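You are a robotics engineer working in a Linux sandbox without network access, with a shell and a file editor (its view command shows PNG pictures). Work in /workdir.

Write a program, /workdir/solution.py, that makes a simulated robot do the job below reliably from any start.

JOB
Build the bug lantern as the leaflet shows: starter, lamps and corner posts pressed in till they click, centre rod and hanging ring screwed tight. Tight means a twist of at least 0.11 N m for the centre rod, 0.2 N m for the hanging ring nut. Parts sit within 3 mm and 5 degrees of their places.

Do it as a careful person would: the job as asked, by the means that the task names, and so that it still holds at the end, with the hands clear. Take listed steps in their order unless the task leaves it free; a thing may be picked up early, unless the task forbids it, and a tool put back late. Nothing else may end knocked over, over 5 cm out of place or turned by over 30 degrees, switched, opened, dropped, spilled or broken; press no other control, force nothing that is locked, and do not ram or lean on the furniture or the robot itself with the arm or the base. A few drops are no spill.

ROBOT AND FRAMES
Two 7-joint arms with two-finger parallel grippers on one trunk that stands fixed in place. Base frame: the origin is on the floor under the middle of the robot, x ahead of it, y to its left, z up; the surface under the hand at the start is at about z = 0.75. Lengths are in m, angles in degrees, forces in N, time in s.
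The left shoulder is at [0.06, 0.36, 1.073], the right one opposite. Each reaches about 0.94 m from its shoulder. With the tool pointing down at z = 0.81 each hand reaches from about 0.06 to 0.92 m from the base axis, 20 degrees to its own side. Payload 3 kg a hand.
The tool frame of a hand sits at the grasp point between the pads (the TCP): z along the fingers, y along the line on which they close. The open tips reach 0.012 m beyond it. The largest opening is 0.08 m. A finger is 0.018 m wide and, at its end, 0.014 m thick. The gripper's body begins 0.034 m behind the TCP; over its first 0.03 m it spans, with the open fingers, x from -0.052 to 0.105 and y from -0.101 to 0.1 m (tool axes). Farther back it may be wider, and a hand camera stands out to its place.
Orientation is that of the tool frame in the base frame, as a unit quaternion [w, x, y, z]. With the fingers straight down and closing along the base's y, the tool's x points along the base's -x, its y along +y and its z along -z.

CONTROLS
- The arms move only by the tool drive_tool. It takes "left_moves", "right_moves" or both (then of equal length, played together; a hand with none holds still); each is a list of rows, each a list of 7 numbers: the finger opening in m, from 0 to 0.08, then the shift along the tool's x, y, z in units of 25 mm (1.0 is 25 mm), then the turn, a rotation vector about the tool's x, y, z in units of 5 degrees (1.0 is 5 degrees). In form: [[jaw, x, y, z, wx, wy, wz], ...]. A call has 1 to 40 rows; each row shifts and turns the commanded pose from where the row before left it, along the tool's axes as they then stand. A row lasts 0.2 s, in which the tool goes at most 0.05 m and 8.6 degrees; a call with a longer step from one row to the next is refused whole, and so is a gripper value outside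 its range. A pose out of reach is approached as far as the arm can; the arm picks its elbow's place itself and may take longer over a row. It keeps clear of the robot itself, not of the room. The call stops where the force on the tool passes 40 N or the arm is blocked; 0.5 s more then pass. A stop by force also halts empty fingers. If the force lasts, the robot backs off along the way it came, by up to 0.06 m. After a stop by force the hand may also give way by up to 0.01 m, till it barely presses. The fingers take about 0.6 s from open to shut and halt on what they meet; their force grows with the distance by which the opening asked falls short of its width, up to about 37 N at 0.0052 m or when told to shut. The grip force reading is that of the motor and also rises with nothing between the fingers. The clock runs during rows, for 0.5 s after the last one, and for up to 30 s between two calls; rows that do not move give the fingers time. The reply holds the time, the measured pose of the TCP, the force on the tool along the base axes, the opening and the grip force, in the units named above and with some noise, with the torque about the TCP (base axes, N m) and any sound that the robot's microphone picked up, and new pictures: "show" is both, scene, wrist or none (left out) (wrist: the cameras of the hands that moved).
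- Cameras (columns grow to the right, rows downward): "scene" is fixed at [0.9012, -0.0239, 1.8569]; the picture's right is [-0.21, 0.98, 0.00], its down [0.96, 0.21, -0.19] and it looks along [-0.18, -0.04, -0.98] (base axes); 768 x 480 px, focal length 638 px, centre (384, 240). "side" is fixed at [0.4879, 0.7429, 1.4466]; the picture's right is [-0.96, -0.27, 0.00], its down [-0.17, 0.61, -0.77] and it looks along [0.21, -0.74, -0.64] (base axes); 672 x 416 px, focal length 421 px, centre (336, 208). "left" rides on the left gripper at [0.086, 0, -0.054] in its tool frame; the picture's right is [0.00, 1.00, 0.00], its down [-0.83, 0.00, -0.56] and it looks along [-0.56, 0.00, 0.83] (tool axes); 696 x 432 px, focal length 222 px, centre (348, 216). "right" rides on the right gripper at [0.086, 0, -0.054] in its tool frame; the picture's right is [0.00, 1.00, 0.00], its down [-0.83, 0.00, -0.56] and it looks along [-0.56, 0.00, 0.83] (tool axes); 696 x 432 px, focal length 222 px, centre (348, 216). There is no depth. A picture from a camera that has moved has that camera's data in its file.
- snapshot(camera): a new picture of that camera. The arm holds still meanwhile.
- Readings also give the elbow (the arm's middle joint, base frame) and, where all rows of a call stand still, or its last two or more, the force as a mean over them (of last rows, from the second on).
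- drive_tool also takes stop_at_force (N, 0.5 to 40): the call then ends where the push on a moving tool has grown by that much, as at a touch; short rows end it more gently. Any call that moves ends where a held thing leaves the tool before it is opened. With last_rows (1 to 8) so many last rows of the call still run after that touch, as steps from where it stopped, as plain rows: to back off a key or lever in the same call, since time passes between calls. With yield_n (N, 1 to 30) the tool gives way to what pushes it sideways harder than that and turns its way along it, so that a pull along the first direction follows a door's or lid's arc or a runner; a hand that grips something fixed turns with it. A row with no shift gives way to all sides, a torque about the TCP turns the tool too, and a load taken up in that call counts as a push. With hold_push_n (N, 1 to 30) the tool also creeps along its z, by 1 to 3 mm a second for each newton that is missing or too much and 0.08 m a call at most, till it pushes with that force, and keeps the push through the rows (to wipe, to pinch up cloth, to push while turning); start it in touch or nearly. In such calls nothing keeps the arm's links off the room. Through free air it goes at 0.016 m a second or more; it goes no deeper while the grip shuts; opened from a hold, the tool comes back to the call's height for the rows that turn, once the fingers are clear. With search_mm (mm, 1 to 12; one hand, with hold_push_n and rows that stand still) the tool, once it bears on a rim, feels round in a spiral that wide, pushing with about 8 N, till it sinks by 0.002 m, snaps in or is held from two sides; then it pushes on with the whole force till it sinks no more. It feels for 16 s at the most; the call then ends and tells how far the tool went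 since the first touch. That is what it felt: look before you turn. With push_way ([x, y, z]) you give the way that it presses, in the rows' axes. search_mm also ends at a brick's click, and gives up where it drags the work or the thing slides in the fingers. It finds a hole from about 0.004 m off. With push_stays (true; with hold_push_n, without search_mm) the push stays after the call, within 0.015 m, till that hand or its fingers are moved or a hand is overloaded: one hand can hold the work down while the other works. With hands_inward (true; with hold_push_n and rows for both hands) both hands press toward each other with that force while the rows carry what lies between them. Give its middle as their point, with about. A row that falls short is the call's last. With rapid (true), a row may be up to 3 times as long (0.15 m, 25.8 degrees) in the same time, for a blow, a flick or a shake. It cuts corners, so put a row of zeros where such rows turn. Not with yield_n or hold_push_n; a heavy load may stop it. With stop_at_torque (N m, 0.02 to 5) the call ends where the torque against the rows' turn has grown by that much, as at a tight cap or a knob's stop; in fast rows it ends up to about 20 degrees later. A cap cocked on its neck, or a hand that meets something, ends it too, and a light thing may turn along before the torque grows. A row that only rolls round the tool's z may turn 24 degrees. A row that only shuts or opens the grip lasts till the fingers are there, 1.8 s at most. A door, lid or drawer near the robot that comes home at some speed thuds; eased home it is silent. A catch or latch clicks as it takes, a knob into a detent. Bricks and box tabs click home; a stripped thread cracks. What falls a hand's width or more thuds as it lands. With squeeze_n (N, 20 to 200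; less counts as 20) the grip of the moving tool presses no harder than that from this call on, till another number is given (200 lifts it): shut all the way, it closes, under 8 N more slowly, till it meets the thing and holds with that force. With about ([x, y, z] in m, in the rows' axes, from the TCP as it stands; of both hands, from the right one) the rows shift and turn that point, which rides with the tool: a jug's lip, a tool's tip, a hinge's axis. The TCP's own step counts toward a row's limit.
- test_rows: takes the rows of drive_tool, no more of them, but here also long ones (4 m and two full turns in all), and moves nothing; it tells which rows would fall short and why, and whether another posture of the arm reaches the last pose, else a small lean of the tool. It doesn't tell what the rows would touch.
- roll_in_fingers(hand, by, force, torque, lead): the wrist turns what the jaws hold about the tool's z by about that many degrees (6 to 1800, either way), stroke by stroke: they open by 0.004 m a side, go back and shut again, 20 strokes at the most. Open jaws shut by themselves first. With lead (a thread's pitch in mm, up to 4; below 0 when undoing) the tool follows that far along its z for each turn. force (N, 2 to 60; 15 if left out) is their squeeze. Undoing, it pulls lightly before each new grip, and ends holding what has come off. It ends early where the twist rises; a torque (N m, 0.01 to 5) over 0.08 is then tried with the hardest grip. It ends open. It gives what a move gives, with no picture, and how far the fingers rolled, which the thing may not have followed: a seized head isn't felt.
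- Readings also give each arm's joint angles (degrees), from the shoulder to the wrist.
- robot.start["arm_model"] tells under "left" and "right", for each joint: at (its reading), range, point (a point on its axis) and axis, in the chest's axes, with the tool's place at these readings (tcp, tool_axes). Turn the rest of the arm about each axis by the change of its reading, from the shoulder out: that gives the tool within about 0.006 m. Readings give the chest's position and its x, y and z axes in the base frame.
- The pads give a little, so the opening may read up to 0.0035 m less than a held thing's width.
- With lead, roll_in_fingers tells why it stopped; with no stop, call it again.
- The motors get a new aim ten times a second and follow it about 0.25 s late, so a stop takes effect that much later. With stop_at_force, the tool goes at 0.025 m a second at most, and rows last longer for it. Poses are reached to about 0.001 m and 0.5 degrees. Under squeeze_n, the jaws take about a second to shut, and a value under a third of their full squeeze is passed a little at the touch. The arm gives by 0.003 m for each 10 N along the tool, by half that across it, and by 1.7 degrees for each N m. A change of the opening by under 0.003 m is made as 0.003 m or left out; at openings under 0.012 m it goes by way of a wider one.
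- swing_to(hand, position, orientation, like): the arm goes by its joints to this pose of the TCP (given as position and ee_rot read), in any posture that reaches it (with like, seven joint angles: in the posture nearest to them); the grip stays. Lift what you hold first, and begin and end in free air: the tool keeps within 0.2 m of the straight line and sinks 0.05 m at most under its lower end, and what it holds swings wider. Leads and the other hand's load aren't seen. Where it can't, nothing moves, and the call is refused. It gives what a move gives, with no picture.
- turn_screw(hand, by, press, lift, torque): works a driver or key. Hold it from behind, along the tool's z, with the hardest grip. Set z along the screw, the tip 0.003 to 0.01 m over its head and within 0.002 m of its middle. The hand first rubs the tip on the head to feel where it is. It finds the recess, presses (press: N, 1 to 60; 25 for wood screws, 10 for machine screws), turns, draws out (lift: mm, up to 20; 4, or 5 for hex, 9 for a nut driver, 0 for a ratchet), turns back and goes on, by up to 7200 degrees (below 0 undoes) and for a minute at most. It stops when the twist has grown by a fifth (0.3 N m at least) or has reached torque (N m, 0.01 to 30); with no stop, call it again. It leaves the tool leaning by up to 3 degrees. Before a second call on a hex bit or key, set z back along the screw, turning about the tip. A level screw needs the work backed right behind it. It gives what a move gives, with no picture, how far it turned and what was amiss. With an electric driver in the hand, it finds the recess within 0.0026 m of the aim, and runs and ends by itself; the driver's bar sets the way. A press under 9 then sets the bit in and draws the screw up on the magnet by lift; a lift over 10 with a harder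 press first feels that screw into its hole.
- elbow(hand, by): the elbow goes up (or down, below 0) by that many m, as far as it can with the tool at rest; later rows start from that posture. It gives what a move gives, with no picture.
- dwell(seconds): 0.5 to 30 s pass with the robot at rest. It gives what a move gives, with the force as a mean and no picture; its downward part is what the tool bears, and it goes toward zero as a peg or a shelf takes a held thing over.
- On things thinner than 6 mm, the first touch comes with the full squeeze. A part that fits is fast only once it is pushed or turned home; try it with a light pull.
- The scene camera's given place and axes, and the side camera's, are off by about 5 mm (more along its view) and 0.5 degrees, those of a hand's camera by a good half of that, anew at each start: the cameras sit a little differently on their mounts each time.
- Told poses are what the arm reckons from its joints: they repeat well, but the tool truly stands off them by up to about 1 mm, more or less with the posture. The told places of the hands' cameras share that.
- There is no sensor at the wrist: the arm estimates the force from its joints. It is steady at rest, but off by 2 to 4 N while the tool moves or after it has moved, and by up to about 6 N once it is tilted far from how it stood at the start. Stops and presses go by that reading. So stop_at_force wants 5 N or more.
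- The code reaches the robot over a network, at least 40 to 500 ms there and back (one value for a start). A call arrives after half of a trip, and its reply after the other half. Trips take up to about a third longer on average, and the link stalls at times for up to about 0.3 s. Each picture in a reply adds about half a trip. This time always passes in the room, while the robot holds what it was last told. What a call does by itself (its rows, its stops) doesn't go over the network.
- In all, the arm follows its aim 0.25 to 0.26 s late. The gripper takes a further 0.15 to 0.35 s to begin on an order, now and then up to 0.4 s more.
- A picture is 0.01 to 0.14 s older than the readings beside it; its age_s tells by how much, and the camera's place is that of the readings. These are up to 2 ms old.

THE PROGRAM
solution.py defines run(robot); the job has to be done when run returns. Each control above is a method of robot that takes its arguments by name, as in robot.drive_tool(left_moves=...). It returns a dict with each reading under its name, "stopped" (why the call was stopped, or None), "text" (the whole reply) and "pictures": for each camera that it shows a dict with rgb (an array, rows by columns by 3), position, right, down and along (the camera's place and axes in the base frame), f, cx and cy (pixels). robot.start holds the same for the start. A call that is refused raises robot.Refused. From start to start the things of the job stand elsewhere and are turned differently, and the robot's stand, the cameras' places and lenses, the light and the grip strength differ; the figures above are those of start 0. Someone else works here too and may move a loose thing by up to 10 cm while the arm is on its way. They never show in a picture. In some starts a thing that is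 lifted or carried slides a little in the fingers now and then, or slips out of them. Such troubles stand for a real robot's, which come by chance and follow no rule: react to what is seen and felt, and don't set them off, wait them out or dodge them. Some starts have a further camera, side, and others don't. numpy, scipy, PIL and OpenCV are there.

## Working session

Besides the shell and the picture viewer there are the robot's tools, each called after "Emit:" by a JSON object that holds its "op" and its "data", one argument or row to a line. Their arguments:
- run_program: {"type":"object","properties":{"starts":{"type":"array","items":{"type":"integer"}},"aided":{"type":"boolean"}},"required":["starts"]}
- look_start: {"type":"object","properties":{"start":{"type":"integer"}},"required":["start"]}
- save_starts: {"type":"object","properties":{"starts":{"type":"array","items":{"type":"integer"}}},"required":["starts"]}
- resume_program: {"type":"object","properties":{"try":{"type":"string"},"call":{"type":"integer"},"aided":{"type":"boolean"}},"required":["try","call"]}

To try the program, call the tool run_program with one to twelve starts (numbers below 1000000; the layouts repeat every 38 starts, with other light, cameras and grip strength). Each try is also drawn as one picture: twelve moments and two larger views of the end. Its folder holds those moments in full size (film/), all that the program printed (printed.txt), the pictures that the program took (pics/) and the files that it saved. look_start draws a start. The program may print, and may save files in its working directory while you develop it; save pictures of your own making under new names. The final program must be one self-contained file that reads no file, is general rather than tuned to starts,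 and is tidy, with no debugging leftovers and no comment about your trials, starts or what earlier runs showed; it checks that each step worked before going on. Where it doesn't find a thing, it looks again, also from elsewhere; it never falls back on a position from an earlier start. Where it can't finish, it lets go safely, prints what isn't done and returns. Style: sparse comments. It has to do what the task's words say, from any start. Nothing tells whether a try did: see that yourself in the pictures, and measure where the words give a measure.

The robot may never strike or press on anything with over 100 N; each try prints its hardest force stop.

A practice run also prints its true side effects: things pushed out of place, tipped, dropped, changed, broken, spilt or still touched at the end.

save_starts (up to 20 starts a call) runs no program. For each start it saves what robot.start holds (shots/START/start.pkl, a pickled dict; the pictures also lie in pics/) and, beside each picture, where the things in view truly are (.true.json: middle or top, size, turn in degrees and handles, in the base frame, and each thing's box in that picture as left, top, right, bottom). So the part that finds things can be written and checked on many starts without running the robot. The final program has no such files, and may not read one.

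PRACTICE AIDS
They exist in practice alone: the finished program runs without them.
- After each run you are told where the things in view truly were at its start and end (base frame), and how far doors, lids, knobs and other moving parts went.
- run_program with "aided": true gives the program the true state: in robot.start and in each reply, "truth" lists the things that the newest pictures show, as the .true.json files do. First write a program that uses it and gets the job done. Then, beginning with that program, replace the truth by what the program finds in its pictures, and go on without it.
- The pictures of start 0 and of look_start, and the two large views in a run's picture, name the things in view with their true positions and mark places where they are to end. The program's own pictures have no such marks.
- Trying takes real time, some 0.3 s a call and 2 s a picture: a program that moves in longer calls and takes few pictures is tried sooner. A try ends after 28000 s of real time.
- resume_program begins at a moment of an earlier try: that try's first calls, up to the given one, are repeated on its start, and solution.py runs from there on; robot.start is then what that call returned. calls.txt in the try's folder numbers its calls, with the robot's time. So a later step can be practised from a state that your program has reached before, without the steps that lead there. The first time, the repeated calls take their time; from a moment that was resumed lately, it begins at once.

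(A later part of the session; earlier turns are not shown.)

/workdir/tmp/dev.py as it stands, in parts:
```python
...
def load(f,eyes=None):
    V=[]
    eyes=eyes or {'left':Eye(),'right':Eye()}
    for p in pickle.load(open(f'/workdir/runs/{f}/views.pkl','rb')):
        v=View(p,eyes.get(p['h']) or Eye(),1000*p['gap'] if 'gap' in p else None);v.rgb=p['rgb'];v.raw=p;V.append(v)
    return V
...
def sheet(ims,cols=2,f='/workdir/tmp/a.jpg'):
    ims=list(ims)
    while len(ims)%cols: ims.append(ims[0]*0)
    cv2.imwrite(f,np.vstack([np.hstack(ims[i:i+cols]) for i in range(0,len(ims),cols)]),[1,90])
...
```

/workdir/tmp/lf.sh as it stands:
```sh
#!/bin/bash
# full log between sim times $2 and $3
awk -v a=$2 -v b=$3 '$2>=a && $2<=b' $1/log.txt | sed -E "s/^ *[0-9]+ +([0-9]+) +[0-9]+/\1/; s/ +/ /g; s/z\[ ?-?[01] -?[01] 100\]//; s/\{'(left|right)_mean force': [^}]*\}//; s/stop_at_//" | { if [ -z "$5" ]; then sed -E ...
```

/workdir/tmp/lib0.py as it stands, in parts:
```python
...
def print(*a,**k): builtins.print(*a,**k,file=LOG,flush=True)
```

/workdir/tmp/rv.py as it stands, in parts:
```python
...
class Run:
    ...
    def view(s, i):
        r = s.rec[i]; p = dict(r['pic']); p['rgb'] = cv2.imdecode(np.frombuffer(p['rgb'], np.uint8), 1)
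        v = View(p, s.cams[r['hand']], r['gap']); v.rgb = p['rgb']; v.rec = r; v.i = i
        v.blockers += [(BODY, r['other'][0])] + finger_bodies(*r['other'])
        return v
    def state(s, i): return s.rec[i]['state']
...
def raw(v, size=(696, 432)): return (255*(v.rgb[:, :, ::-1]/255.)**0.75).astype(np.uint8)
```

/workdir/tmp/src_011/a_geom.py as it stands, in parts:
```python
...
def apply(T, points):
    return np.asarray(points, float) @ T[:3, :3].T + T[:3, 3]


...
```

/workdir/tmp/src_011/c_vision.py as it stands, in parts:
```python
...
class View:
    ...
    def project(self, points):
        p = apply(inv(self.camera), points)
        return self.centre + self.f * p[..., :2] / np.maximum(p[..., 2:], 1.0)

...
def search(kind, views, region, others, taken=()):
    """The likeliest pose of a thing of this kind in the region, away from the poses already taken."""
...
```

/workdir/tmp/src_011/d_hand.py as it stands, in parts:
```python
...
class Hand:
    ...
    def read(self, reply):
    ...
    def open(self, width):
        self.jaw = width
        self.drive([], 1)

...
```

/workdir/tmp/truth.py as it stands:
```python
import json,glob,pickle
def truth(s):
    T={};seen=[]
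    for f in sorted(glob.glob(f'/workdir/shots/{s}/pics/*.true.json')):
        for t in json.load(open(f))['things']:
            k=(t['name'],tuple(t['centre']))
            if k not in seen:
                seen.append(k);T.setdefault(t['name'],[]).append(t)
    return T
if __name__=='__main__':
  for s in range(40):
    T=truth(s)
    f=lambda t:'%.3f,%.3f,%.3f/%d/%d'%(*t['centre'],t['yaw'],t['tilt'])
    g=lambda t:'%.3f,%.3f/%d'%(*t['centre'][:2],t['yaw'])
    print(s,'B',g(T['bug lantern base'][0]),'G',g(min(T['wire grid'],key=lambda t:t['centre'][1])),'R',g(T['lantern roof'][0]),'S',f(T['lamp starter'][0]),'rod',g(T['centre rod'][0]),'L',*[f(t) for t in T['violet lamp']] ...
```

```bash
cd /workdir; tmp/lf.sh runs/011_start76 255 330 230 | grep -v view | head -50; echo; tmp/lf.sh runs/011_start67 300 400 230 | grep -v view | head -70
```

```text
256 #108 r drive 1 [658.7 -1.2 914.5] F [-1.2, 0.5, -1.5] T [-0.26, -0.05, 0.04] gap 15.6/0 
258 #109 r drive 8 [656.6 1.3 915.7] F [-0.3, -0.3, -1.4] T [-0.16, 0.14, -0.06] gap 15.6/0 
259 #110 r drive 1 [657.2 0.6 914.7] F [-0.1, -1.1, -0.9] T [-0.09, 0.18, -0.09] gap 15.6/0 
260 #111 r drive 1 [656.7 1.9 914.7] F [-1.2, -0.4, -0.8] T [-0.16, 0.0, -0.12] gap 5.6/33 
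263 #112 r drive 8 [658.3 -1.4 914.3] F [2.8, -5.1, -0.6] T [-0.01, -0.07, -0.01] gap 5.6/33 
264 #113 r drive 1 [658.4 -1.6 914.3] F [-0.1, -0.6, -0.5] T [-0.09, 0.05, -0.01] gap 15.6/0 
267 #114 r drive 8 [657. 1.4 914.9] F [-1.8, 0.3, -2.4] T [-0.14, -0.18, 0.05] gap 15.6/0 
267 #115 r drive 1 [656.9 1.4 914.4] F [-1.6, -0.4, -0.6] T [-0.16, -0.21, 0.1] gap 15.6/0 
269 #116 r drive 1 [656.6 1.2 914.4] F [-2.6, -1.0, -0.6] T [-0.09, -0.21, 0.09] gap 5.6/33 
271 #117 r drive 8 [658.2 -1.1 913.8] F [2.3, -4.6, -1.7] T [-0.03, 0.07, -0.12] gap 5.6/33 
272 #118 r drive 1 [658.3 -1.2 913.8] F [-0.4, 0.0, -0.6] T [-0.02, 0.08, -0.11] gap 15.6/0 
275 #119 r drive 8 [656.5 1.7 913.3] F [-1.1, -0.2, -1.0] T [-0.09, -0.05, -0.05] gap 15.6/0 
276 #120 r drive 1 [657.1 1.3 914.3] F [-0.9, -1.4, -0.6] T [0.0, -0.03, -0.09] gap 15.6/0 
277 #121 r drive 1 [657. 1.2 914.5] F [-2.0, -1.8, -1.0] T [-0.01, -0.07, -0.11] gap 5.6/33 
279 #122 r drive 8 [658. -1.1 914.2] F [0.8, -3.1, 0.2] T [-0.23, 0.1, -0.06] gap 5.6/33 
281 #123 r drive 1 [658. -1.2 914.2] F [-0.5, 0.5, 0.7] T [-0.3, 0.08, -0.04] gap 15.6/0 
283 #124 r drive 8 [657.2 1. 914.8] F [-0.4, 0.8, -0.3] T [-0.18, 0.07, 0.01] gap 15.6/0 
284 #125 r drive 1 [656.8 1.6 913.1] F [-0.6, -0.4, -0.9] T [-0.05, 0.0, 0.04] gap 15.6/0 
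285 #126 r drive 1 [656.6 1.3 913.1] F [-2.1, -1.1, -1.0] T [0.0, -0.05, 0.05] gap 5.6/33 
287 #127 r drive 8 [657.9 -1.5 912.7] F [2.9, -4.8, 0.3] T [-0.16, -0.05, -0.04] gap 5.6/34 
289 #128 r drive 1 [658. -1.3 912.9] F [-0.8, 0.7, 0.0] T [-0.13, 0.03, -0.05] gap 15.6/0 
291 #129 r drive 8 [657. 1. 912.9] F [-0.6, -0.1, -0.9] T [-0.15, 0.05, -0.08] gap 15.6/0 
292 #130 r drive 1 [656.2 2.1 912.9] F [-1.1, -0.7, 0.0] T [-0.13, -0.14, -0.15] gap 15.6/0 
293 #131 r drive 1 [655.9 1.6 912.5] F [-3.7, -2.4, -0.2] T [-0.06, -0.09, -0.19] gap 5.6/33 
296 #132 r drive 8 [654.4 0.7 912.7] F [-6.5, -5.5, 1.8] T [-0.04, 0.12, 0.17] gap 5.5/33 
298 #133 r drive 1 [653.7 -0.1 912.3] F [-0.2, -1.3, -0.6] T [-0.08, 0.04, 0.07] gap 15.5/0 
300 #134 r drive 8 [656.3 2. 912.7] F [-1.1, -1.0, -1.2] T [0.11, -0.14, -0.17] gap 15.5/0 
301 #135 r drive 1 [656.7 0.8 912.3] F [-0.5, 0.0, -0.7] T [-0.1, -0.05, -0.22] gap 15.5/0 
302 #136 r drive 1 [655.2 -0.8 911.5] F [-5.6, -4.7, -0.9] T [0.03, 0.11, -0.19] gap 5.5/33 
304 #137 r drive 8 [658.6 1.2 911.2] F [4.5, 0.9, -1.6] T [0.1, -0.12, 0.11] gap 5.0/33 
305 #138 r drive 1 [658.8 1.3 911.2] F [-1.2, 0.0, -1.8] T [-0.09, -0.05, 0.07] gap 15.9/0 
308 #139 r drive 8 [657.4 0.8 912.8] F [0.6, -1.2, -1.2] T [-0.02, 0.0, -0.11] gap 15.9/0 
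309 #140 r drive 1 [656.2 1.6 912.7] F [-1.4, 0.5, -1.6] T [-0.16, -0.22, -0.07] gap 15.9/0 
310 #141 r drive 1 [657.1 1.9 911.4] F [2.6, 2.0, -1.1] T [-0.23, -0.21, -0.02] gap 4.7/33 
312 JUMP bug lantern base [662. -7. 775.] -105.0 1 nearest before [659. 1. 773.]
312 #142 r drive 8 [659.7 3.4 913.7] F [4.8, 3.1, -2.4] T [-0.06, -0.04, 0.04] gap 0.0/26 stopped in row 3 (right hand): the held thing left the tool; the commanded pose is now the measured one 
313 #143 r drive 1 [658.6 6.4 913.1] F [-0.7, 4.0, -3.0] T [0.22, -0.1, 0.13] gap 10.4/0 
314 #144 r drive 3 [658.5 2.7 959.7] F [-0.1, 0.4, -0.9] T [-0.26, 0.1, 0.02] gap 11.0/0 
314 SETBACK: the right hand stopped in row 3 (right hand): the held thing left the tool; the commanded pose is now the measured one
316 #145 l drive 2 [467.8 132.4 948.3] F [2.8, 1.4, 0.1] T [-0.05, 0.22, -0.17] gap 80.0/0 
316 #146 r drive 2 [658.5 2.6 959.5] F [0.0, 0.2, -0.7] T [-0.24, 0.12, 0.02] gap 11.0/0 
316 PICK centre rod right spot(0,134,w5) at [ 0. 0. 134.] along [ 0. -0. -100.] x [100. 0. 0.] skew 0 drag None cost 1.1 lean 0 [ 31. 36. 0. 91. 0. 54. -91.]
320 #147 r drive 14 [656.9 0.6 968.5] F [-1.7, -0.1, -1.0] T [-0.09, -0.06, -0.05] gap 80.0/0 
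320 refit base 0.35 [659.3 -1.2 749.1]  yaw -85.3 ERR [-2.7 4.8 -1.9] tilt 0.0/0 yaw -85.3/-105.0
320 seek base 0.98 [661.3 -6.9 749.1]  yaw -104.5 ERR [-0.7 -0.9 -1.9] tilt 0.2/0 yaw -104.5/-105.0
320 refit base 0.99 [661.4 -7.1 749.7]  yaw -104.5 ERR [-0.6 -1.1 -1.3] tilt 0.0/0 yaw -104.5/-105.0
320 SETBACK: the base had moved
324 #149 l drive 2 [467.9 132.4 948.3] F [2.7, 1.5, 0.1] T [-0.05, 0.21, -0.17] gap 80.0/0 
325 #150 r drive 2 [656.9 0.7 968.5] F [-1.4, -0.3, -1.0] T [-0.07, -0.02, -0.07] gap 80.0/0 
325 PICK centre rod right spot(0,134,w5) at [ 0. 0. 134.] along [ 0. -0. -100.] x [100. 0. 0.] skew 0 drag None cost 1.0 lean 0 [ 30. 36. 0. 91. -0. 54. -73.]

300 #108 l drive 1 [698.6 108.1 916.3] F [0.5, 0.4, 0.8] T [-0.15, -0.03, -0.07] gap 15.5/0 
303 #109 l drive 8 [698.2 107.7 916.8] F [0.5, -1.3, 0.6] T [0.07, 0.11, -0.07] gap 15.5/0 
304 #110 l drive 1 [698. 107.5 915.3] F [0.2, -1.5, 1.0] T [0.13, 0.06, -0.08] gap 15.5/0 
306 #111 l drive 1 [697.6 106.7 915.6] F [0.8, 0.7, 1.2] T [-0.07, 0.08, -0.05] gap 5.6/50 
309 #112 l drive 8 [697.7 106.8 915.1] F [0.1, 0.2, 1.3] T [-0.14, -0.11, -0.09] gap 5.6/50 
311 #113 l drive 1 [698.6 106.7 915.7] F [0.1, -0.6, 2.0] T [0.08, 0.07, 0.09] gap 15.5/0 
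314 #114 l drive 8 [697.7 107. 915.1] F [0.2, 0.2, 0.5] T [0.06, -0.02, -0.05] gap 15.5/0 
315 #115 l drive 1 [699.1 107.1 916.1] F [-0.3, 0.9, 0.2] T [-0.16, -0.03, 0.0] gap 15.5/0 
316 #116 l drive 1 [698.8 106.7 916.1] F [-0.9, 0.0, 0.4] T [-0.16, -0.01, 0.0] gap 5.6/50 
319 #117 l drive 8 [697.9 107.3 916. ] F [-3.8, 0.5, 0.0] T [-0.09, -0.34, -0.01] gap 5.6/50 
320 #118 l drive 1 [698.5 107. 916.9] F [0.3, 0.8, -0.3] T [-0.22, 0.07, 0.02] gap 15.5/0 
323 #119 l drive 8 [698.6 107.1 916.6] F [0.6, -0.7, 2.9] T [0.0, 0.06, -0.01] gap 15.5/0 
324 #120 l drive 1 [698.2 106.4 914.6] F [0.7, 0.5, 2.4] T [-0.09, 0.09, 0.11] gap 15.5/0 
326 #121 l drive 1 [698.3 106.8 914.8] F [-0.2, -1.2, 1.3] T [-0.01, 0.19, 0.0] gap 5.6/50 
328 #122 l drive 8 [697.9 107.3 914.5] F [-5.6, 1.3, 2.4] T [0.01, -0.47, 0.05] gap 5.6/49 
330 #123 l drive 1 [697.5 107.4 914.3] F [-0.6, -1.2, 2.0] T [0.12, -0.09, 0.04] gap 15.5/0 
332 #124 l drive 8 [698. 107.1 915. ] F [-0.5, 0.0, 2.4] T [-0.03, 0.0, 0.02] gap 15.5/0 
333 #125 l drive 1 [697.9 106.9 915.3] F [-0.5, 0.9, 1.9] T [-0.17, 0.02, 0.05] gap 15.5/0 
335 #126 l drive 1 [697.8 106.9 915.2] F [-0.6, 0.7, 1.8] T [-0.16, 0.0, 0.05] gap 5.6/50 
337 #127 l drive 8 [697.9 107.1 914.8] F [-3.9, 0.7, 1.0] T [0.01, -0.1, 0.02] gap 5.6/50 
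339 #128 l drive 1 [697.6 107.3 914.6] F [0.3, -1.8, 0.4] T [0.19, 0.06, 0.13] gap 15.5/0 
342 #129 l drive 8 [698.6 108.1 914.9] F [0.7, 0.2, 0.4] T [-0.05, 0.06, -0.01] gap 15.5/0 
343 #130 l drive 1 [698. 106.6 914.4] F [2.3, -0.1, 0.4] T [-0.04, 0.13, 0.06] gap 15.5/0 
344 #131 l drive 1 [697.9 106.6 914.4] F [2.6, 0.6, -0.2] T [-0.03, 0.13, 0.07] gap 5.6/50 
346 #132 l drive 8 [697.4 107. 914.1] F [-4.0, 4.2, 1.2] T [-0.08, -0.29, -0.04] gap 5.6/50 
348 #133 l drive 1 [697.2 107. 914.1] F [-0.9, -0.7, 1.0] T [-0.02, -0.17, -0.02] gap 15.5/0 
351 #134 l drive 8 [698.2 106.5 914.4] F [-0.1, 0.3, 0.4] T [-0.03, -0.11, 0.0] gap 15.5/0 
352 #135 l drive 1 [698.1 106.1 914.1] F [-0.2, 0.0, -0.1] T [0.15, -0.05, 0.04] gap 15.5/0 
353 #136 l drive 1 [698.2 106.2 913. ] F [1.4, 0.2, 0.2] T [0.11, 0.12, 0.01] gap 5.6/50 
356 #137 l drive 8 [698.3 108.3 912.9] F [-1.9, 2.0, 1.9] T [-0.08, -0.1, 0.11] gap 5.6/50 
357 #138 l drive 1 [697.9 106.1 913.5] F [-0.7, 1.2, 0.8] T [-0.18, -0.05, 0.02] gap 15.5/0 
360 #139 l drive 8 [698. 107.7 913.8] F [0.3, -2.6, 0.0] T [0.26, 0.03, 0.08] gap 15.5/0 
361 #140 l drive 1 [698.4 106.9 913.5] F [0.7, -0.9, 1.0] T [0.12, 0.04, -0.03] gap 15.5/0 
362 #141 l drive 1 [698.7 107.9 913.4] F [1.8, 2.5, 2.4] T [0.04, 0.04, -0.01] gap 5.6/50 
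365 #142 l drive 8 [698.6 110.4 913.5] F [-2.8, 7.3, 3.3] T [0.19, -0.29, 0.16] gap 5.0/50 
367 #143 l drive 1 [698.4 110.2 913.5] F [0.3, -0.3, 1.6] T [0.03, 0.01, 0.01] gap 16.1/0 
369 #144 l drive 8 [698.6 106.6 913.3] F [0.8, -1.0, 1.1] T [0.1, 0.01, -0.09] gap 16.1/0 
370 #145 l drive 1 [697.5 106.6 913. ] F [1.6, 0.4, 1.7] T [0.05, 0.1, -0.08] gap 16.1/0 
372 #146 l drive 1 [698.2 109.5 912.4] F [0.1, 4.4, 0.3] T [-0.01, 0.0, 0.05] gap 5.6/50 
375 JUMP bug lantern base [687. 102. 774.] -106.0 0 nearest before [699. 106. 773.]
375 #147 l drive 8 [699.1 102.2 914. ] F [3.5, -2.1, 0.9] T [0.01, -0.12, 0.09] gap 0.0/38 stopped in row 8 (left hand): the held thing left the tool; the commanded pose is now the measured one 
377 #148 l drive 1 [700.4 102.2 914.4] F [4.0, -0.6, 0.3] T [-0.01, -0.02, 0.04] gap 10.9/0 
378 #149 l drive 4 [698.4 103.3 959.5] F [0.2, 0.0, -0.1] T [-0.05, 0.0, 0.03] gap 10.9/0 
378 SETBACK: the left hand stopped in row 8 (left hand): the held thing left the tool; the commanded pose is now the measured one
380 #150 l drive 2 [698.5 103.2 959.5] F [0.2, 0.1, -0.1] T [-0.06, 0.0, 0.02] gap 10.9/0 
381 #151 r drive 2 [ 502.8 -448. 1040.4] F [0.0, -1.5, 1.1] T [0.22, 0.05, -0.15] gap 10.5/0 
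381 PICK centre rod left spot(0,134,w5) at [ 0. 0. 134.] along [ -0. -0. -100.] x [ 87. -50. 0.] skew 0 drag None cost 1.3 lean 0 [22. 34. 0. 94. 0. 52. -9.]
389 #152 l drive 34 [698. 106.7 968.2] F [-0.4, 0.1, -0.1] T [-0.05, -0.05, 0.03] gap 80.0/0 
389 refit base 0.53 [690.8 98.8 749.5]  yaw -98.6 ERR [ 3.8 -3.1 -1.5] tilt 0.2/0 yaw -98.6/-106.0
389 seek base 1.11 [687.5 102.4 750.7]  yaw -106.5 ERR [ 0.5 0.5 -0.3] tilt 0.1/0 yaw -106.5/-106.0
389 refit base 1.11 [687.6 102.4 750.2]  yaw -106.5 ERR [ 0.6 0.4 -0.8] tilt 0.0/0 yaw -106.5/-106.0
389 SETBACK: the base had moved
395 #154 l drive 2 [698. 106.7 968.2] F [-0.4, -0.1, -0.1] T [-0.04, -0.05, 0.04] gap 80.0/0 
396 #155 r drive 2 [ 502.9 -447.9 1040.4] F [1.0, -0.9, -0.5] T [0.32, 0.12, -0.14] gap 10.5/0 
396 PICK centre rod left spot(0,134,w5) at [ 0. 0. 134.] along [ 0. -0. -100.] x [100. 0. 0.] skew 0 drag None cost 1.0 lean 0 [22. 32. -0. 96. 0. 51. 5.]
399 #156 l drive 7 [687.7 102.6 969.2] F [0.2, 1.2, 0.0] T [-0.18, -0.08, -0.09] gap 80.0/0 
399 refit base 1.09 [687.2 102.4 750.2]  yaw -106.5 ERR [ 0.2 0.4 -0.8] tilt 0.0/0 yaw -106.5/-106.0
399 showing centre rod 1.22 ERR [0.2 0.4 0.2] tilt 0.0/0 yaw 163.0/44.0
```

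```bash
cd /workdir/tmp; cat rv.py; cat > t50.py <<'E'
import pickle,glob,sys
for d in sorted(glob.glob('../runs/01[01]_start*')):
    f=open(d+'/views.pkl','rb'); out=[]; last=None
    while True:
        try: v=pickle.load(f)
        except Exception: break
        tr={t['name']:t for t in v['truth'] or []}
        if 'centre rod' in tr and 'bug lantern base' in tr:
            r,b=tr['centre rod'],tr['bug lantern base']
            if abs(r['centre'][0]-b['centre'][0])+abs(r['centre'][1]-b['centre'][1])<0.012:
                k=(round(1000*(r['centre'][2]-b['centre'][2])),round((r['yaw']-b['yaw'])%360),round(b['yaw']))
                if k!=last: out.append('%d:%s'%(v['t'],k)); last=k
        if len(out)>9: break
    print(d[8:],' '.join(out).replace(', ',','))
E
python3 t50.py
```

```text
exec(open('/workdir/tmp/dev.py').read())
import os
TRUE_NAMES = {'base': 'bug lantern base', 'roof': 'lantern roof', 'starter': 'lamp starter', 'lamp': 'violet lamp'}
class Run:
    def __init__(s, name):
        s.f = open(f'/workdir/runs/{name}/views.pkl', 'rb'); s.rec = []; s.name = name
        while True:
            try: s.rec.append(pickle.load(s.f))
            except Exception: break
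        s.cams = {h: Camera() for h in ('left', 'right')}
        for r in s.rec: s.cams[r['hand']].mount, s.cams[r['hand']].wood = r['mount'], r['wood']
    def __len__(s): return len(s.rec)
    def view(s, i):
        r = s.rec[i]; p = dict(r['pic']); p['rgb'] = cv2.imdecode(np.frombuffer(p['rgb'], np.uint8), 1)
        v = View(p, s.cams[r['hand']], r['gap']); v.rgb = p['rgb']; v.rec = r; v.i = i
        v.blockers += [(BODY, r['other'][0])] + finger_bodies(*r['other'])
        return v
    def state(s, i): return s.rec[i]['state']
    def bodies(s, i, skip=()): return [(KINDS[n].shape, T) for k, (n, T, h) in enumerate(s.state(i)) if T is not None and k not in skip]
    def held(s, i):
        return next(((k, n, T) for k, (n, T, h) in enumerate(s.state(i)) if h in ('left', 'right')), None)
    def truth(s, i, name, near=None):
        ts = [t for t in s.rec[i]['truth'] or [] if t['name'] == TRUE_NAMES.get(name, name)]
        if not ts: return None
        return ts[0] if near is None else min(ts, key=lambda t: np.linalg.norm(1000*np.array(t['centre']) - near))
def raw(v, size=(696, 432)): return (255*(v.rgb[:, :, ::-1]/255.)**0.75).astype(np.uint8)
010_start304 
010_start305 203:(118,150,-91) 217:(93,91,-92) 286:(91,90,-92) 344:(89,90,-92) 409:(87,161,-92) 528:(87,160,-92) 1586:(87,160,-98)
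010_start307 
010_start308 
010_start309 146:(117,150,-91) 160:(93,90,-91) 232:(91,89,-91) 293:(89,91,-92) 356:(87,161,-92) 450:(87,160,-92) 1467:(87,159,-91) 1754:(87,160,-91) 1770:(87,160,-90) 3431:(87,160,-97)
010_start311 
010_start317 
010_start318 
010_start326 348:(117,330,90) 362:(93,269,90) 432:(91,268,90) 495:(89,268,90) 591:(87,333,90) 608:(87,330,90)
010_start332 150:(119,240,-178) 166:(93,181,-178) 246:(91,180,-178) 318:(89,182,-178) 421:(87,248,-178) 460:(87,247,-178) 478:(87,246,-178)
010_start333 
010_start340 
011_start40 166:(115,149,-90) 178:(93,89,-90) 303:(87,149,-90) 328:(87,149,-91) 330:(87,149,-92) 336:(87,149,-93) 340:(87,149,-94) 342:(87,149,-95) 343:(87,149,-96) 1137:(88,149,-96)
011_start42 183:(119,150,-91) 197:(93,91,-91) 339:(87,150,-95) 376:(87,151,-96) 385:(87,150,-97) 1411:(87,151,-99)
011_start45 167:(118,150,-91) 168:(106,150,-91) 182:(93,90,-91) 301:(87,157,-93) 327:(87,151,-93) 329:(87,150,-93) 335:(87,150,-94) 341:(87,150,-95) 916:(87,149,-95)
011_start51 186:(119,150,-90) 189:(106,150,-90) 222:(93,94,-90) 370:(87,160,-93) 399:(87,154,-93) 401:(87,153,-93) 411:(87,153,-94) 415:(87,154,-95) 1666:(87,154,-96) 1669:(88,154,-96)
011_start53 171:(117,149,-90) 173:(105,149,-90) 197:(93,90,-91) 329:(87,150,-94) 346:(87,150,-95) 348:(87,149,-95) 350:(87,150,-96) 357:(87,149,-96) 359:(87,150,-97) 1971:(87,149,-96)
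011_start59 199:(119,330,90) 203:(106,330,90) 236:(93,271,90) 397:(87,339,89) 429:(87,340,89) 432:(87,334,89) 435:(87,330,89) 441:(87,331,88) 447:(87,330,88) 451:(87,331,87)
011_start66 173:(118,239,-178) 173:(117,239,-178) 186:(93,179,-178) 312:(87,245,-179) 338:(87,240,-179) 340:(87,240,-180) 343:(87,239,180) 345:(87,239,179) 1214:(87,240,178) 1223:(87,239,178)
011_start67 187:(117,149,-90) 223:(93,90,-90) 388:(87,150,-106) 545:(87,150,-126) 708:(87,150,-161) 1267:(87,151,-163) 1429:(87,150,-162)
011_start68 178:(118,150,-90) 193:(93,90,-90) 336:(87,151,-91) 353:(87,150,-91) 361:(87,151,-93) 364:(87,150,-94)
011_start71 178:(118,149,-89) 193:(93,91,-90) 330:(87,150,-92) 365:(87,151,-93) 368:(87,150,-93) 906:(87,151,-94)
011_start76 170:(118,150,-86) 182:(93,91,-86) 320:(87,162,-105) 449:(87,159,-111) 465:(87,153,-111) 467:(87,150,-111)
011_start77 166:(121,151,-91) 168:(108,150,-91) 182:(93,90,-91) 311:(87,153,-94) 326:(87,149,-94) 334:(87,149,-96) 338:(87,149,-97) 340:(87,149,-99) 351:(87,150,-99) 746:(87,149,-98)
```

```bash
cd /workdir; tmp/lf.sh runs/011_start51 1625 1680 190 q | cut -c1-190; cat tmp/dev.py | head -60
```

```text
1626 #739 r drive 8 {'torque': 0.3} [706.4 -7.3 976. ] q [ 51 44 -32 74 23 68 53] F [-1.5, -2.1, 1.6] T [0.21, -0.15, -0.11] gap 4.3/39 
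1627 #740 r drive 1 [706.4 -7.2 976.1] q [ 51 44 -32 74 23 68 53] F [-1.0, -2.0, 1.4] T [0.27, -0.12, -0.13] gap 44.5/0 
1629 #741 r drive 8 [706.9 -7.1 976.1] q [ 31 40 -3 74 2 66 -118] F [0.2, 0.6, 0.5] T [0.13, -0.06, 0.08] gap 44.5/0 
1630 #742 r drive 1 [707.4 -7.9 976. ] q [ 31 40 -3 74 2 66 -117] F [0.2, 0.3, 0.5] T [0.13, -0.03, -0.06] gap 44.5/0 
1632 #743 r drive 1 [707.3 -7.7 975.9] q [ 31 40 -3 74 2 66 -117] F [-0.1, 1.0, 0.9] T [0.07, -0.02, -0.03] gap 4.3/39 
1634 #744 r drive 8 {'torque': 0.3} [705.8 -6.6 975.5] q [ 51 44 -32 74 24 69 53] F [-3.8, -1.2, -0.1] T [0.18, -0.24, -0.12] gap 4.3/39 
1635 #745 r drive 1 [707.2 -7. 975.8] q [ 51 44 -32 74 24 69 52] F [-1.0, -1.2, 0.7] T [0.25, -0.08, -0.04] gap 44.5/0 
1638 #746 r drive 8 [707.2 -7.8 975.1] q [ 31 40 -3 75 2 66 -118] F [0.9, -0.2, -0.3] T [0.05, 0.04, -0.12] gap 44.5/0 
1638 #747 r drive 1 [707.8 -6.5 975.7] q [ 31 40 -3 74 2 66 -117] F [0.0, -0.7, -0.5] T [0.09, -0.17, -0.05] gap 44.5/0 
1640 #748 r drive 1 [707.7 -7.7 976.2] q [ 31 40 -3 74 2 66 -117] F [-1.3, -0.6, 0.8] T [-0.03, 0.01, -0.08] gap 4.3/39 
1643 #749 r drive 8 {'torque': 0.3} [705.5 -6.8 975.9] q [ 49 43 -29 74 21 69 30] F [-1.4, -0.4, 1.3] T [0.07, -0.38, -0.19] gap 4.3/40 stopped in row 8 (right hand): the torque grew by the 
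1643 STROKES 12 stopped in row 8 (right hand): the torqu
1644 #750 r drive 1 [705.4 -6.7 975.9] q [ 49 43 -29 74 21 69 29] F [-1.4, -0.6, 1.4] T [0.14, -0.27, 0.02] gap 14.4/0 
1646 #751 r drive 3 [705.5 -6.7 975.9] q [ 49 43 -29 74 21 69 29] F [-1.4, -0.5, 1.5] T [0.15, -0.27, 0.0] gap 14.4/0 
1647 #752 r drive 1 [705.4 -6.8 975.9] q [ 49 43 -29 74 21 68 29] F [-1.5, -0.7, 1.5] T [0.18, -0.18, -0.12] gap 4.3/39 
1648 #753 r drive 4 [705.4 -6.8 975.9] q [ 49 43 -29 74 21 68 29] F [-1.4, -0.9, 1.5] T [0.15, -0.36, -0.14] gap 4.3/39 
1648 view 157 left
1648 TWIST 0.0 Tz -0.14 axis -0.14 gap 4.3 [('base', -95.0, 773), (' rod', 59.0, 860)]
1651 #755 r drive 6 [705.4 -6.8 975.9] q [ 49 43 -30 74 22 69 35] F [-1.4, -0.5, 0.2] T [0.18, -0.21, 0.17] gap 4.3/39 
1651 view 158 left
1651 TWIST 5.6 Tz 0.17 axis 0.17 gap 4.3 [('base', -95.0, 773), (' rod', 59.0, 860)]
1653 #757 r drive 6 [705.4 -6.6 975.9] q [ 50 44 -31 74 22 69 40] F [-2.6, -1.7, 0.2] T [0.08, -0.26, 0.17] gap 4.3/39 
1653 view 159 left
1653 TWIST 11.5 Tz 0.17 axis 0.18 gap 4.3 [('base', -95.0, 773), (' rod', 59.0, 860)]
1655 #759 r drive 6 [705.5 -6.4 975.9] q [ 50 44 -32 73 23 69 46] F [-4.9, -3.3, -0.2] T [0.18, -0.18, 0.25] gap 4.3/39 
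1655 view 160 left
1655 TWIST 17.1 Tz 0.25 axis 0.27 gap 4.3 [('base', -95.0, 773), (' rod', 59.0, 860)]
1658 #761 r drive 6 [705.5 -6.3 975.9] q [ 51 44 -32 73 23 70 52] F [-2.9, -2.9, -0.1] T [0.06, 0.02, 0.25] gap 4.3/39 
1658 view 161 left
1658 TWIST 23.4 Tz 0.25 axis 0.26 gap 4.3 [('base', -95.0, 773), (' rod', 59.0, 860)]
1660 #763 r drive 6 [705.6 -6.3 975.9] q [ 51 44 -33 73 24 70 58] F [-4.3, -4.3, -0.2] T [0.12, -0.3, 0.3] gap 4.3/39 
1660 view 162 left
1660 TWIST 29.4 Tz 0.30 axis 0.32 gap 4.3 [('base', -95.0, 773), (' rod', 59.0, 860)]
1662 #765 r drive 6 [705.6 -6.1 976.1] q [ 52 45 -34 73 25 70 63] F [-4.1, -4.3, 0.2] T [0.14, -0.17, 0.38] gap 4.3/39 
1662 view 163 left
1662 TWIST 35.2 Tz 0.38 axis 0.40 gap 4.3 [('base', -95.0, 773), (' rod', 59.0, 860)]
1664 #767 r drive 6 [705.6 -6. 976.1] q [ 52 45 -35 73 25 70 69] F [-3.3, -5.2, -0.7] T [0.23, -0.13, 0.26] gap 4.3/39 
1664 view 164 left
1664 TWIST 41.3 Tz 0.26 axis 0.28 gap 4.3 [('base', -95.0, 773), (' rod', 59.0, 860)]
1667 #769 r drive 6 [705.4 -4.6 976.2] q [ 52 45 -35 73 26 71 74] F [-7.8, -3.7, 0.0] T [0.18, -0.23, 0.34] gap 4.3/39 
1667 view 165 left
1667 TWIST 47.1 Tz 0.34 axis 0.37 gap 4.3 [('base', -96.0, 773), (' rod', 58.0, 860)]
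1669 #771 r drive 6 [705.5 -4.5 976.2] q [ 53 46 -36 73 27 70 80] F [-7.2, -3.8, 0.3] T [0.26, -0.08, 0.43] gap 4.3/40 
1669 view 166 left
1669 TWIST 53.2 Tz 0.43 axis 0.46 gap 4.3 [('base', -96.0, 773), (' rod', 58.0, 861)]
1671 #773 r drive 1 [705.9 -4.1 976. ] q [ 53 46 -36 73 27 70 80] F [-0.4, -1.5, -0.2] T [0.16, -0.23, -0.03] gap 10.1/0 
1673 #774 r drive 4 [ 707.1 -4.7 1021.2] q [ 52 44 -36 69 25 76 82] F [-2.1, 0.1, -1.8] T [0.0, -0.4, -0.17] gap 10.1/0 
1673 view 167 left
1673 view 168 right
1673 HEIGHT [-1.6 -1.1 -0.3] 1.23 
1673 HEIGHT [-1.5 1.8 -0.7] 1.12 
1673 HEIGHT [-2. 1. -0.4] 1.10 
1678 #777 l drive 15 [ 499.8 499.4 1039.7] q [ 9 -14 -25 137 -7 56 -12] F [1.9, -1.2, -1.1] T [0.26, 0.17, 0.05] gap 79.6/0 
import sys,pickle,glob,time
for _f in sorted(glob.glob('/workdir/src/[a-f]_*.py')): exec(compile(open(_f).read(),_f,'exec'))
np.set_printoptions(precision=2,suppress=True,linewidth=200)
class Eye:
    def __init__(s,t=(0,0,0),r=(0,0,0)): s.mount=MOUNT@twist(np.r_[t,r]);s.wood=None
def load(f,eyes=None):
    V=[]
    eyes=eyes or {'left':Eye(),'right':Eye()}
    for p in pickle.load(open(f'/workdir/runs/{f}/views.pkl','rb')):
        v=View(p,eyes.get(p['h']) or Eye(),1000*p['gap'] if 'gap' in p else None);v.rgb=p['rgb'];v.raw=p;V.append(v)
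    return V
def E3(): return {'left':Eye([1.09,-0.14,5.56],[-0.015,0.305,-0.06]),'right':Eye([1.63,5.13,2.2],[-0.16,0.316,0.095])}
def overlay(v,bodies,others=[],size=700,pad=12,focus=None,blocked=True,gamma=0.65):
    P=[]
    for i,(s,T) in enumerate(bodies):
        e,st,w=outline(v,s,T,[b for j,b in enumerate(bodies) if j!=i]+others+(v.blockers if blocked else []),3000)
        if len(e): P.append(np.c_[v.project(apply(T,e[:,0])),w])
    P=np.vstack(P) if P else np.array([[348,216,1.]])
    Q=P[:,:2] if focus is None else v.project(focus)
    c=(Q.min(0)+Q.max(0))/2;r=(Q.max(0)-Q.min(0)).max()/2+pad;k=size/2/r
    M=np.array([[k,0,size/2-k*c[0]],[0,k,size/2-k*c[1]]])
    im=cv2.warpAffine(v.rgb[:,:,::-1],M,(size,size),flags=cv2.INTER_CUBIC);im=(255*(im/255.)**gamma).astype(np.uint8)
    for x,y,w in P:
        q=M@[x,y,1];cv2.circle(im,(int(q[0]*8),int(q[1]*8)),9,(0,0,255) if w>0.9 else (255,0,255) if w>0.5 else (255,255,0),-1,cv2.LINE_AA,3)
    return im
def sheet(ims,cols=2,f='/workdir/tmp/a.jpg'):
    ims=list(ims)
    while len(ims)%cols: ims.append(ims[0]*0)
    cv2.imwrite(f,np.vstack([np.hstack(ims[i:i+cols]) for i in range(0,len(ims),cols)]),[1,90])
def at(x,y,z,yaw=0): return shift(x,y,z)@turn(Z,yaw)
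import truth as tr
SH={'bug lantern base':BASE,'guard panel':PANEL,'wire grid':GRID,'lantern roof':ROOF,'corner post':POST,'violet lamp':LAMP,'lamp starter':STARTER,'centre rod':ROD}
def true_pose(t):
    h=t['size'][2]*500;T=at(*np.array(t['centre'])*1000,t['yaw'])
    return T@turn(Y,t['tilt'])@shift(0,0,-h)
def true_world(s):
    Tr=tr.truth(s);W={k:[true_pose(t) for t in v] for k,v in Tr.items()}
    g=min(W['wire grid'],key=lambda T:T[1,3]);p=max(W['corner post'],key=lambda T:T[1,3]);W['rack']=[g@inv(RACK_SLOTS['wire grid'][0])];W['tray']=[W['centre rod'][0]@inv(ROD_SLOT)]
    return W
SH.update(rack=RACK,tray=TRAY)
def start_views(s,cal=True):
    d=pickle.load(open(f'/workdir/shots/{s}/start.pkl','rb'));V={}
    for h,p in d['pictures'].items():
        v=V[h]=View(p,Eye(),80 if h in('left','right') else None);v.rgb=p['rgb']
        if v.gap and cal:
            T,q,H=fit(PAIR80,v.tool,[v],[],[3,3,3,.1,.1,.1],about=v.camera,blocked=False);v.source.mount=inv(T)@v.camera
    return d,V
PAIR80=finger_pair(80)
```

```bash
cd /workdir/tmp; cat > t51.py <<'E'
exec(open('rv.py').read())
R=Run('011_start51'); ims=[]
for i in (157,160,163,166,167,168):
    v=R.view(i); T=[T for n,T,h in R.state(i) if n=='hanging ring'][0]
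    c=v.project(apply(T,[[0,0,25]]))[0]; k=5 if i<168 else 3
    M=np.array([[k,0,225-k*c[0]],[0,k,225-k*c[1]]])
    ims.append(cv2.warpAffine(raw(v),M,(450,450),flags=cv2.INTER_CUBIC))
sheet(ims,3)
E
OMP_NUM_THREADS=1 python3 t51.py
```

```text
(no output)
```

View /workdir/tmp/a.jpg

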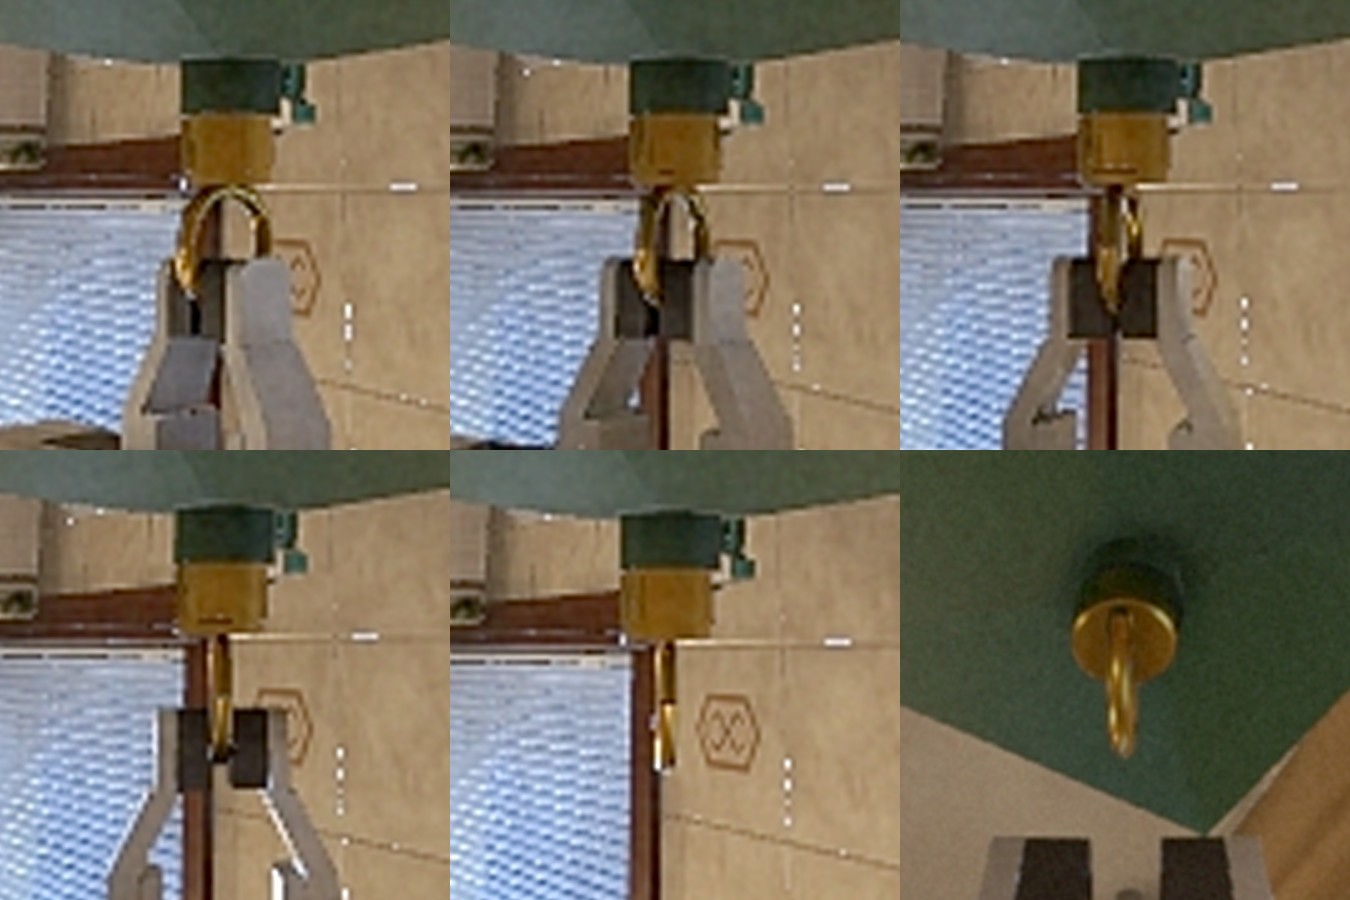

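```bash
cd /workdir/tmp; cat > t52.py <<'E'
import re,glob
for d in sorted(glob.glob('../runs/011_start*')):
    L=[l for l in open(d+'/log.txt') if ' T [' in l or 'STROKES' in l or 'TWIST' in l or 'PICK' in l]
    out=[];prev=None;mode=None
    for i,l in enumerate(L):
        if 'PICK' in l:
            mode='rod' if 'centre rod' in l else 'ring' if 'ring' in l else None
            if mode and out and out[-1]!='|': out.append('|')
        if ' T [' not in l: continue
        m=re.search(r'#\d+ (\w) \w+ (\d+) .* T \[(.*?)\] gap ([\d.]+)/(\d+)',l)
        if not m: continue
        tz=float(m[3].split(',')[2]);cur=(m[1],int(m[2]),tz,int(m[5]))
        if mode and prev and prev[0]==cur[0] and prev[3]>15 and cur[3]<5 and prev[1] in(6,8): out.append(('%.0f' if prev[1]==8 else '*%.0f')%(100*(prev[2]-tz)))
        prev=cur
    print(d[12:],' '.join(out))
E
python3 t52.py
```

```text
start40 6 -8 0 -19 -2 -2 -10 -9 -7 -6 23 13 1 6 | *42 | 6 -9 -11 -4 6 -9 6 -6 3 *-16
start42 -2 -1 2 -1 -3 -2 -3 -1 4 -1 0 9 11 4 | *30 | -4 -3 -3 7 5 -6 -1 0 1 2 -6 -10 *36
start45 -2 2 -5 -5 5 -1 6 -2 1 2 1 0 -3 2 | *59 | 4 5 9 -4 -8 -2 4 13 9 18 10 -6 *34
start51 8 2 17 10 -11 2 1 3 -11 -6 5 -13 -3 21 | *25 | -3 -1 -7 2 -4 -2 -5 9 -3 2 -8 -21 *46
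start53 3 -15 9 -19 -1 -3 -1 8 -7 12 11 1 2 -5 | *29 | 3 -1 -1 4 5 -2 14 5 7 4 -3 -13 *37
start59 -2 -2 17 -3 -9 0 5 3 1 2 -1 -12 1 0 | *26 |
start66 -1 0 -1 -3 9 -6 -1 0 -1 -2 -1 5 3 10 | *33 | 9 0 2 2 3 1 -8 0 -2 1 -3 30 -24 *66
start67 -11 -1 2 -2 -8 -4 -18 -3 1 -11 -2 9 15 5 | 17 5 19 12 16 22 22 32 33 14 14 11 18 4 | 17 17 16 1 12 8 9 -11 20 16 12 14 4 | 18 1 *-2
start68 3 0 -1 -3 -1 -2 16 -4 -10 0 3 14 11 6 | *65 |
start71 -2 2 4 -1 2 -10 -1 -2 3 0 -7 12 1 11 | *48 |
start76 0 -4 0 2 5 -6 1 0 -1 -2 1 10 4 -9 | 6 10 -8 -4 3 -3 0 6 1 -2 14 8 6 0 | *15 | -2 -2 -1 5 *0
start77 6 1 -6 -10 -15 -1 3 -2 -1 2 -6 7 22 -4 | *27 |
```

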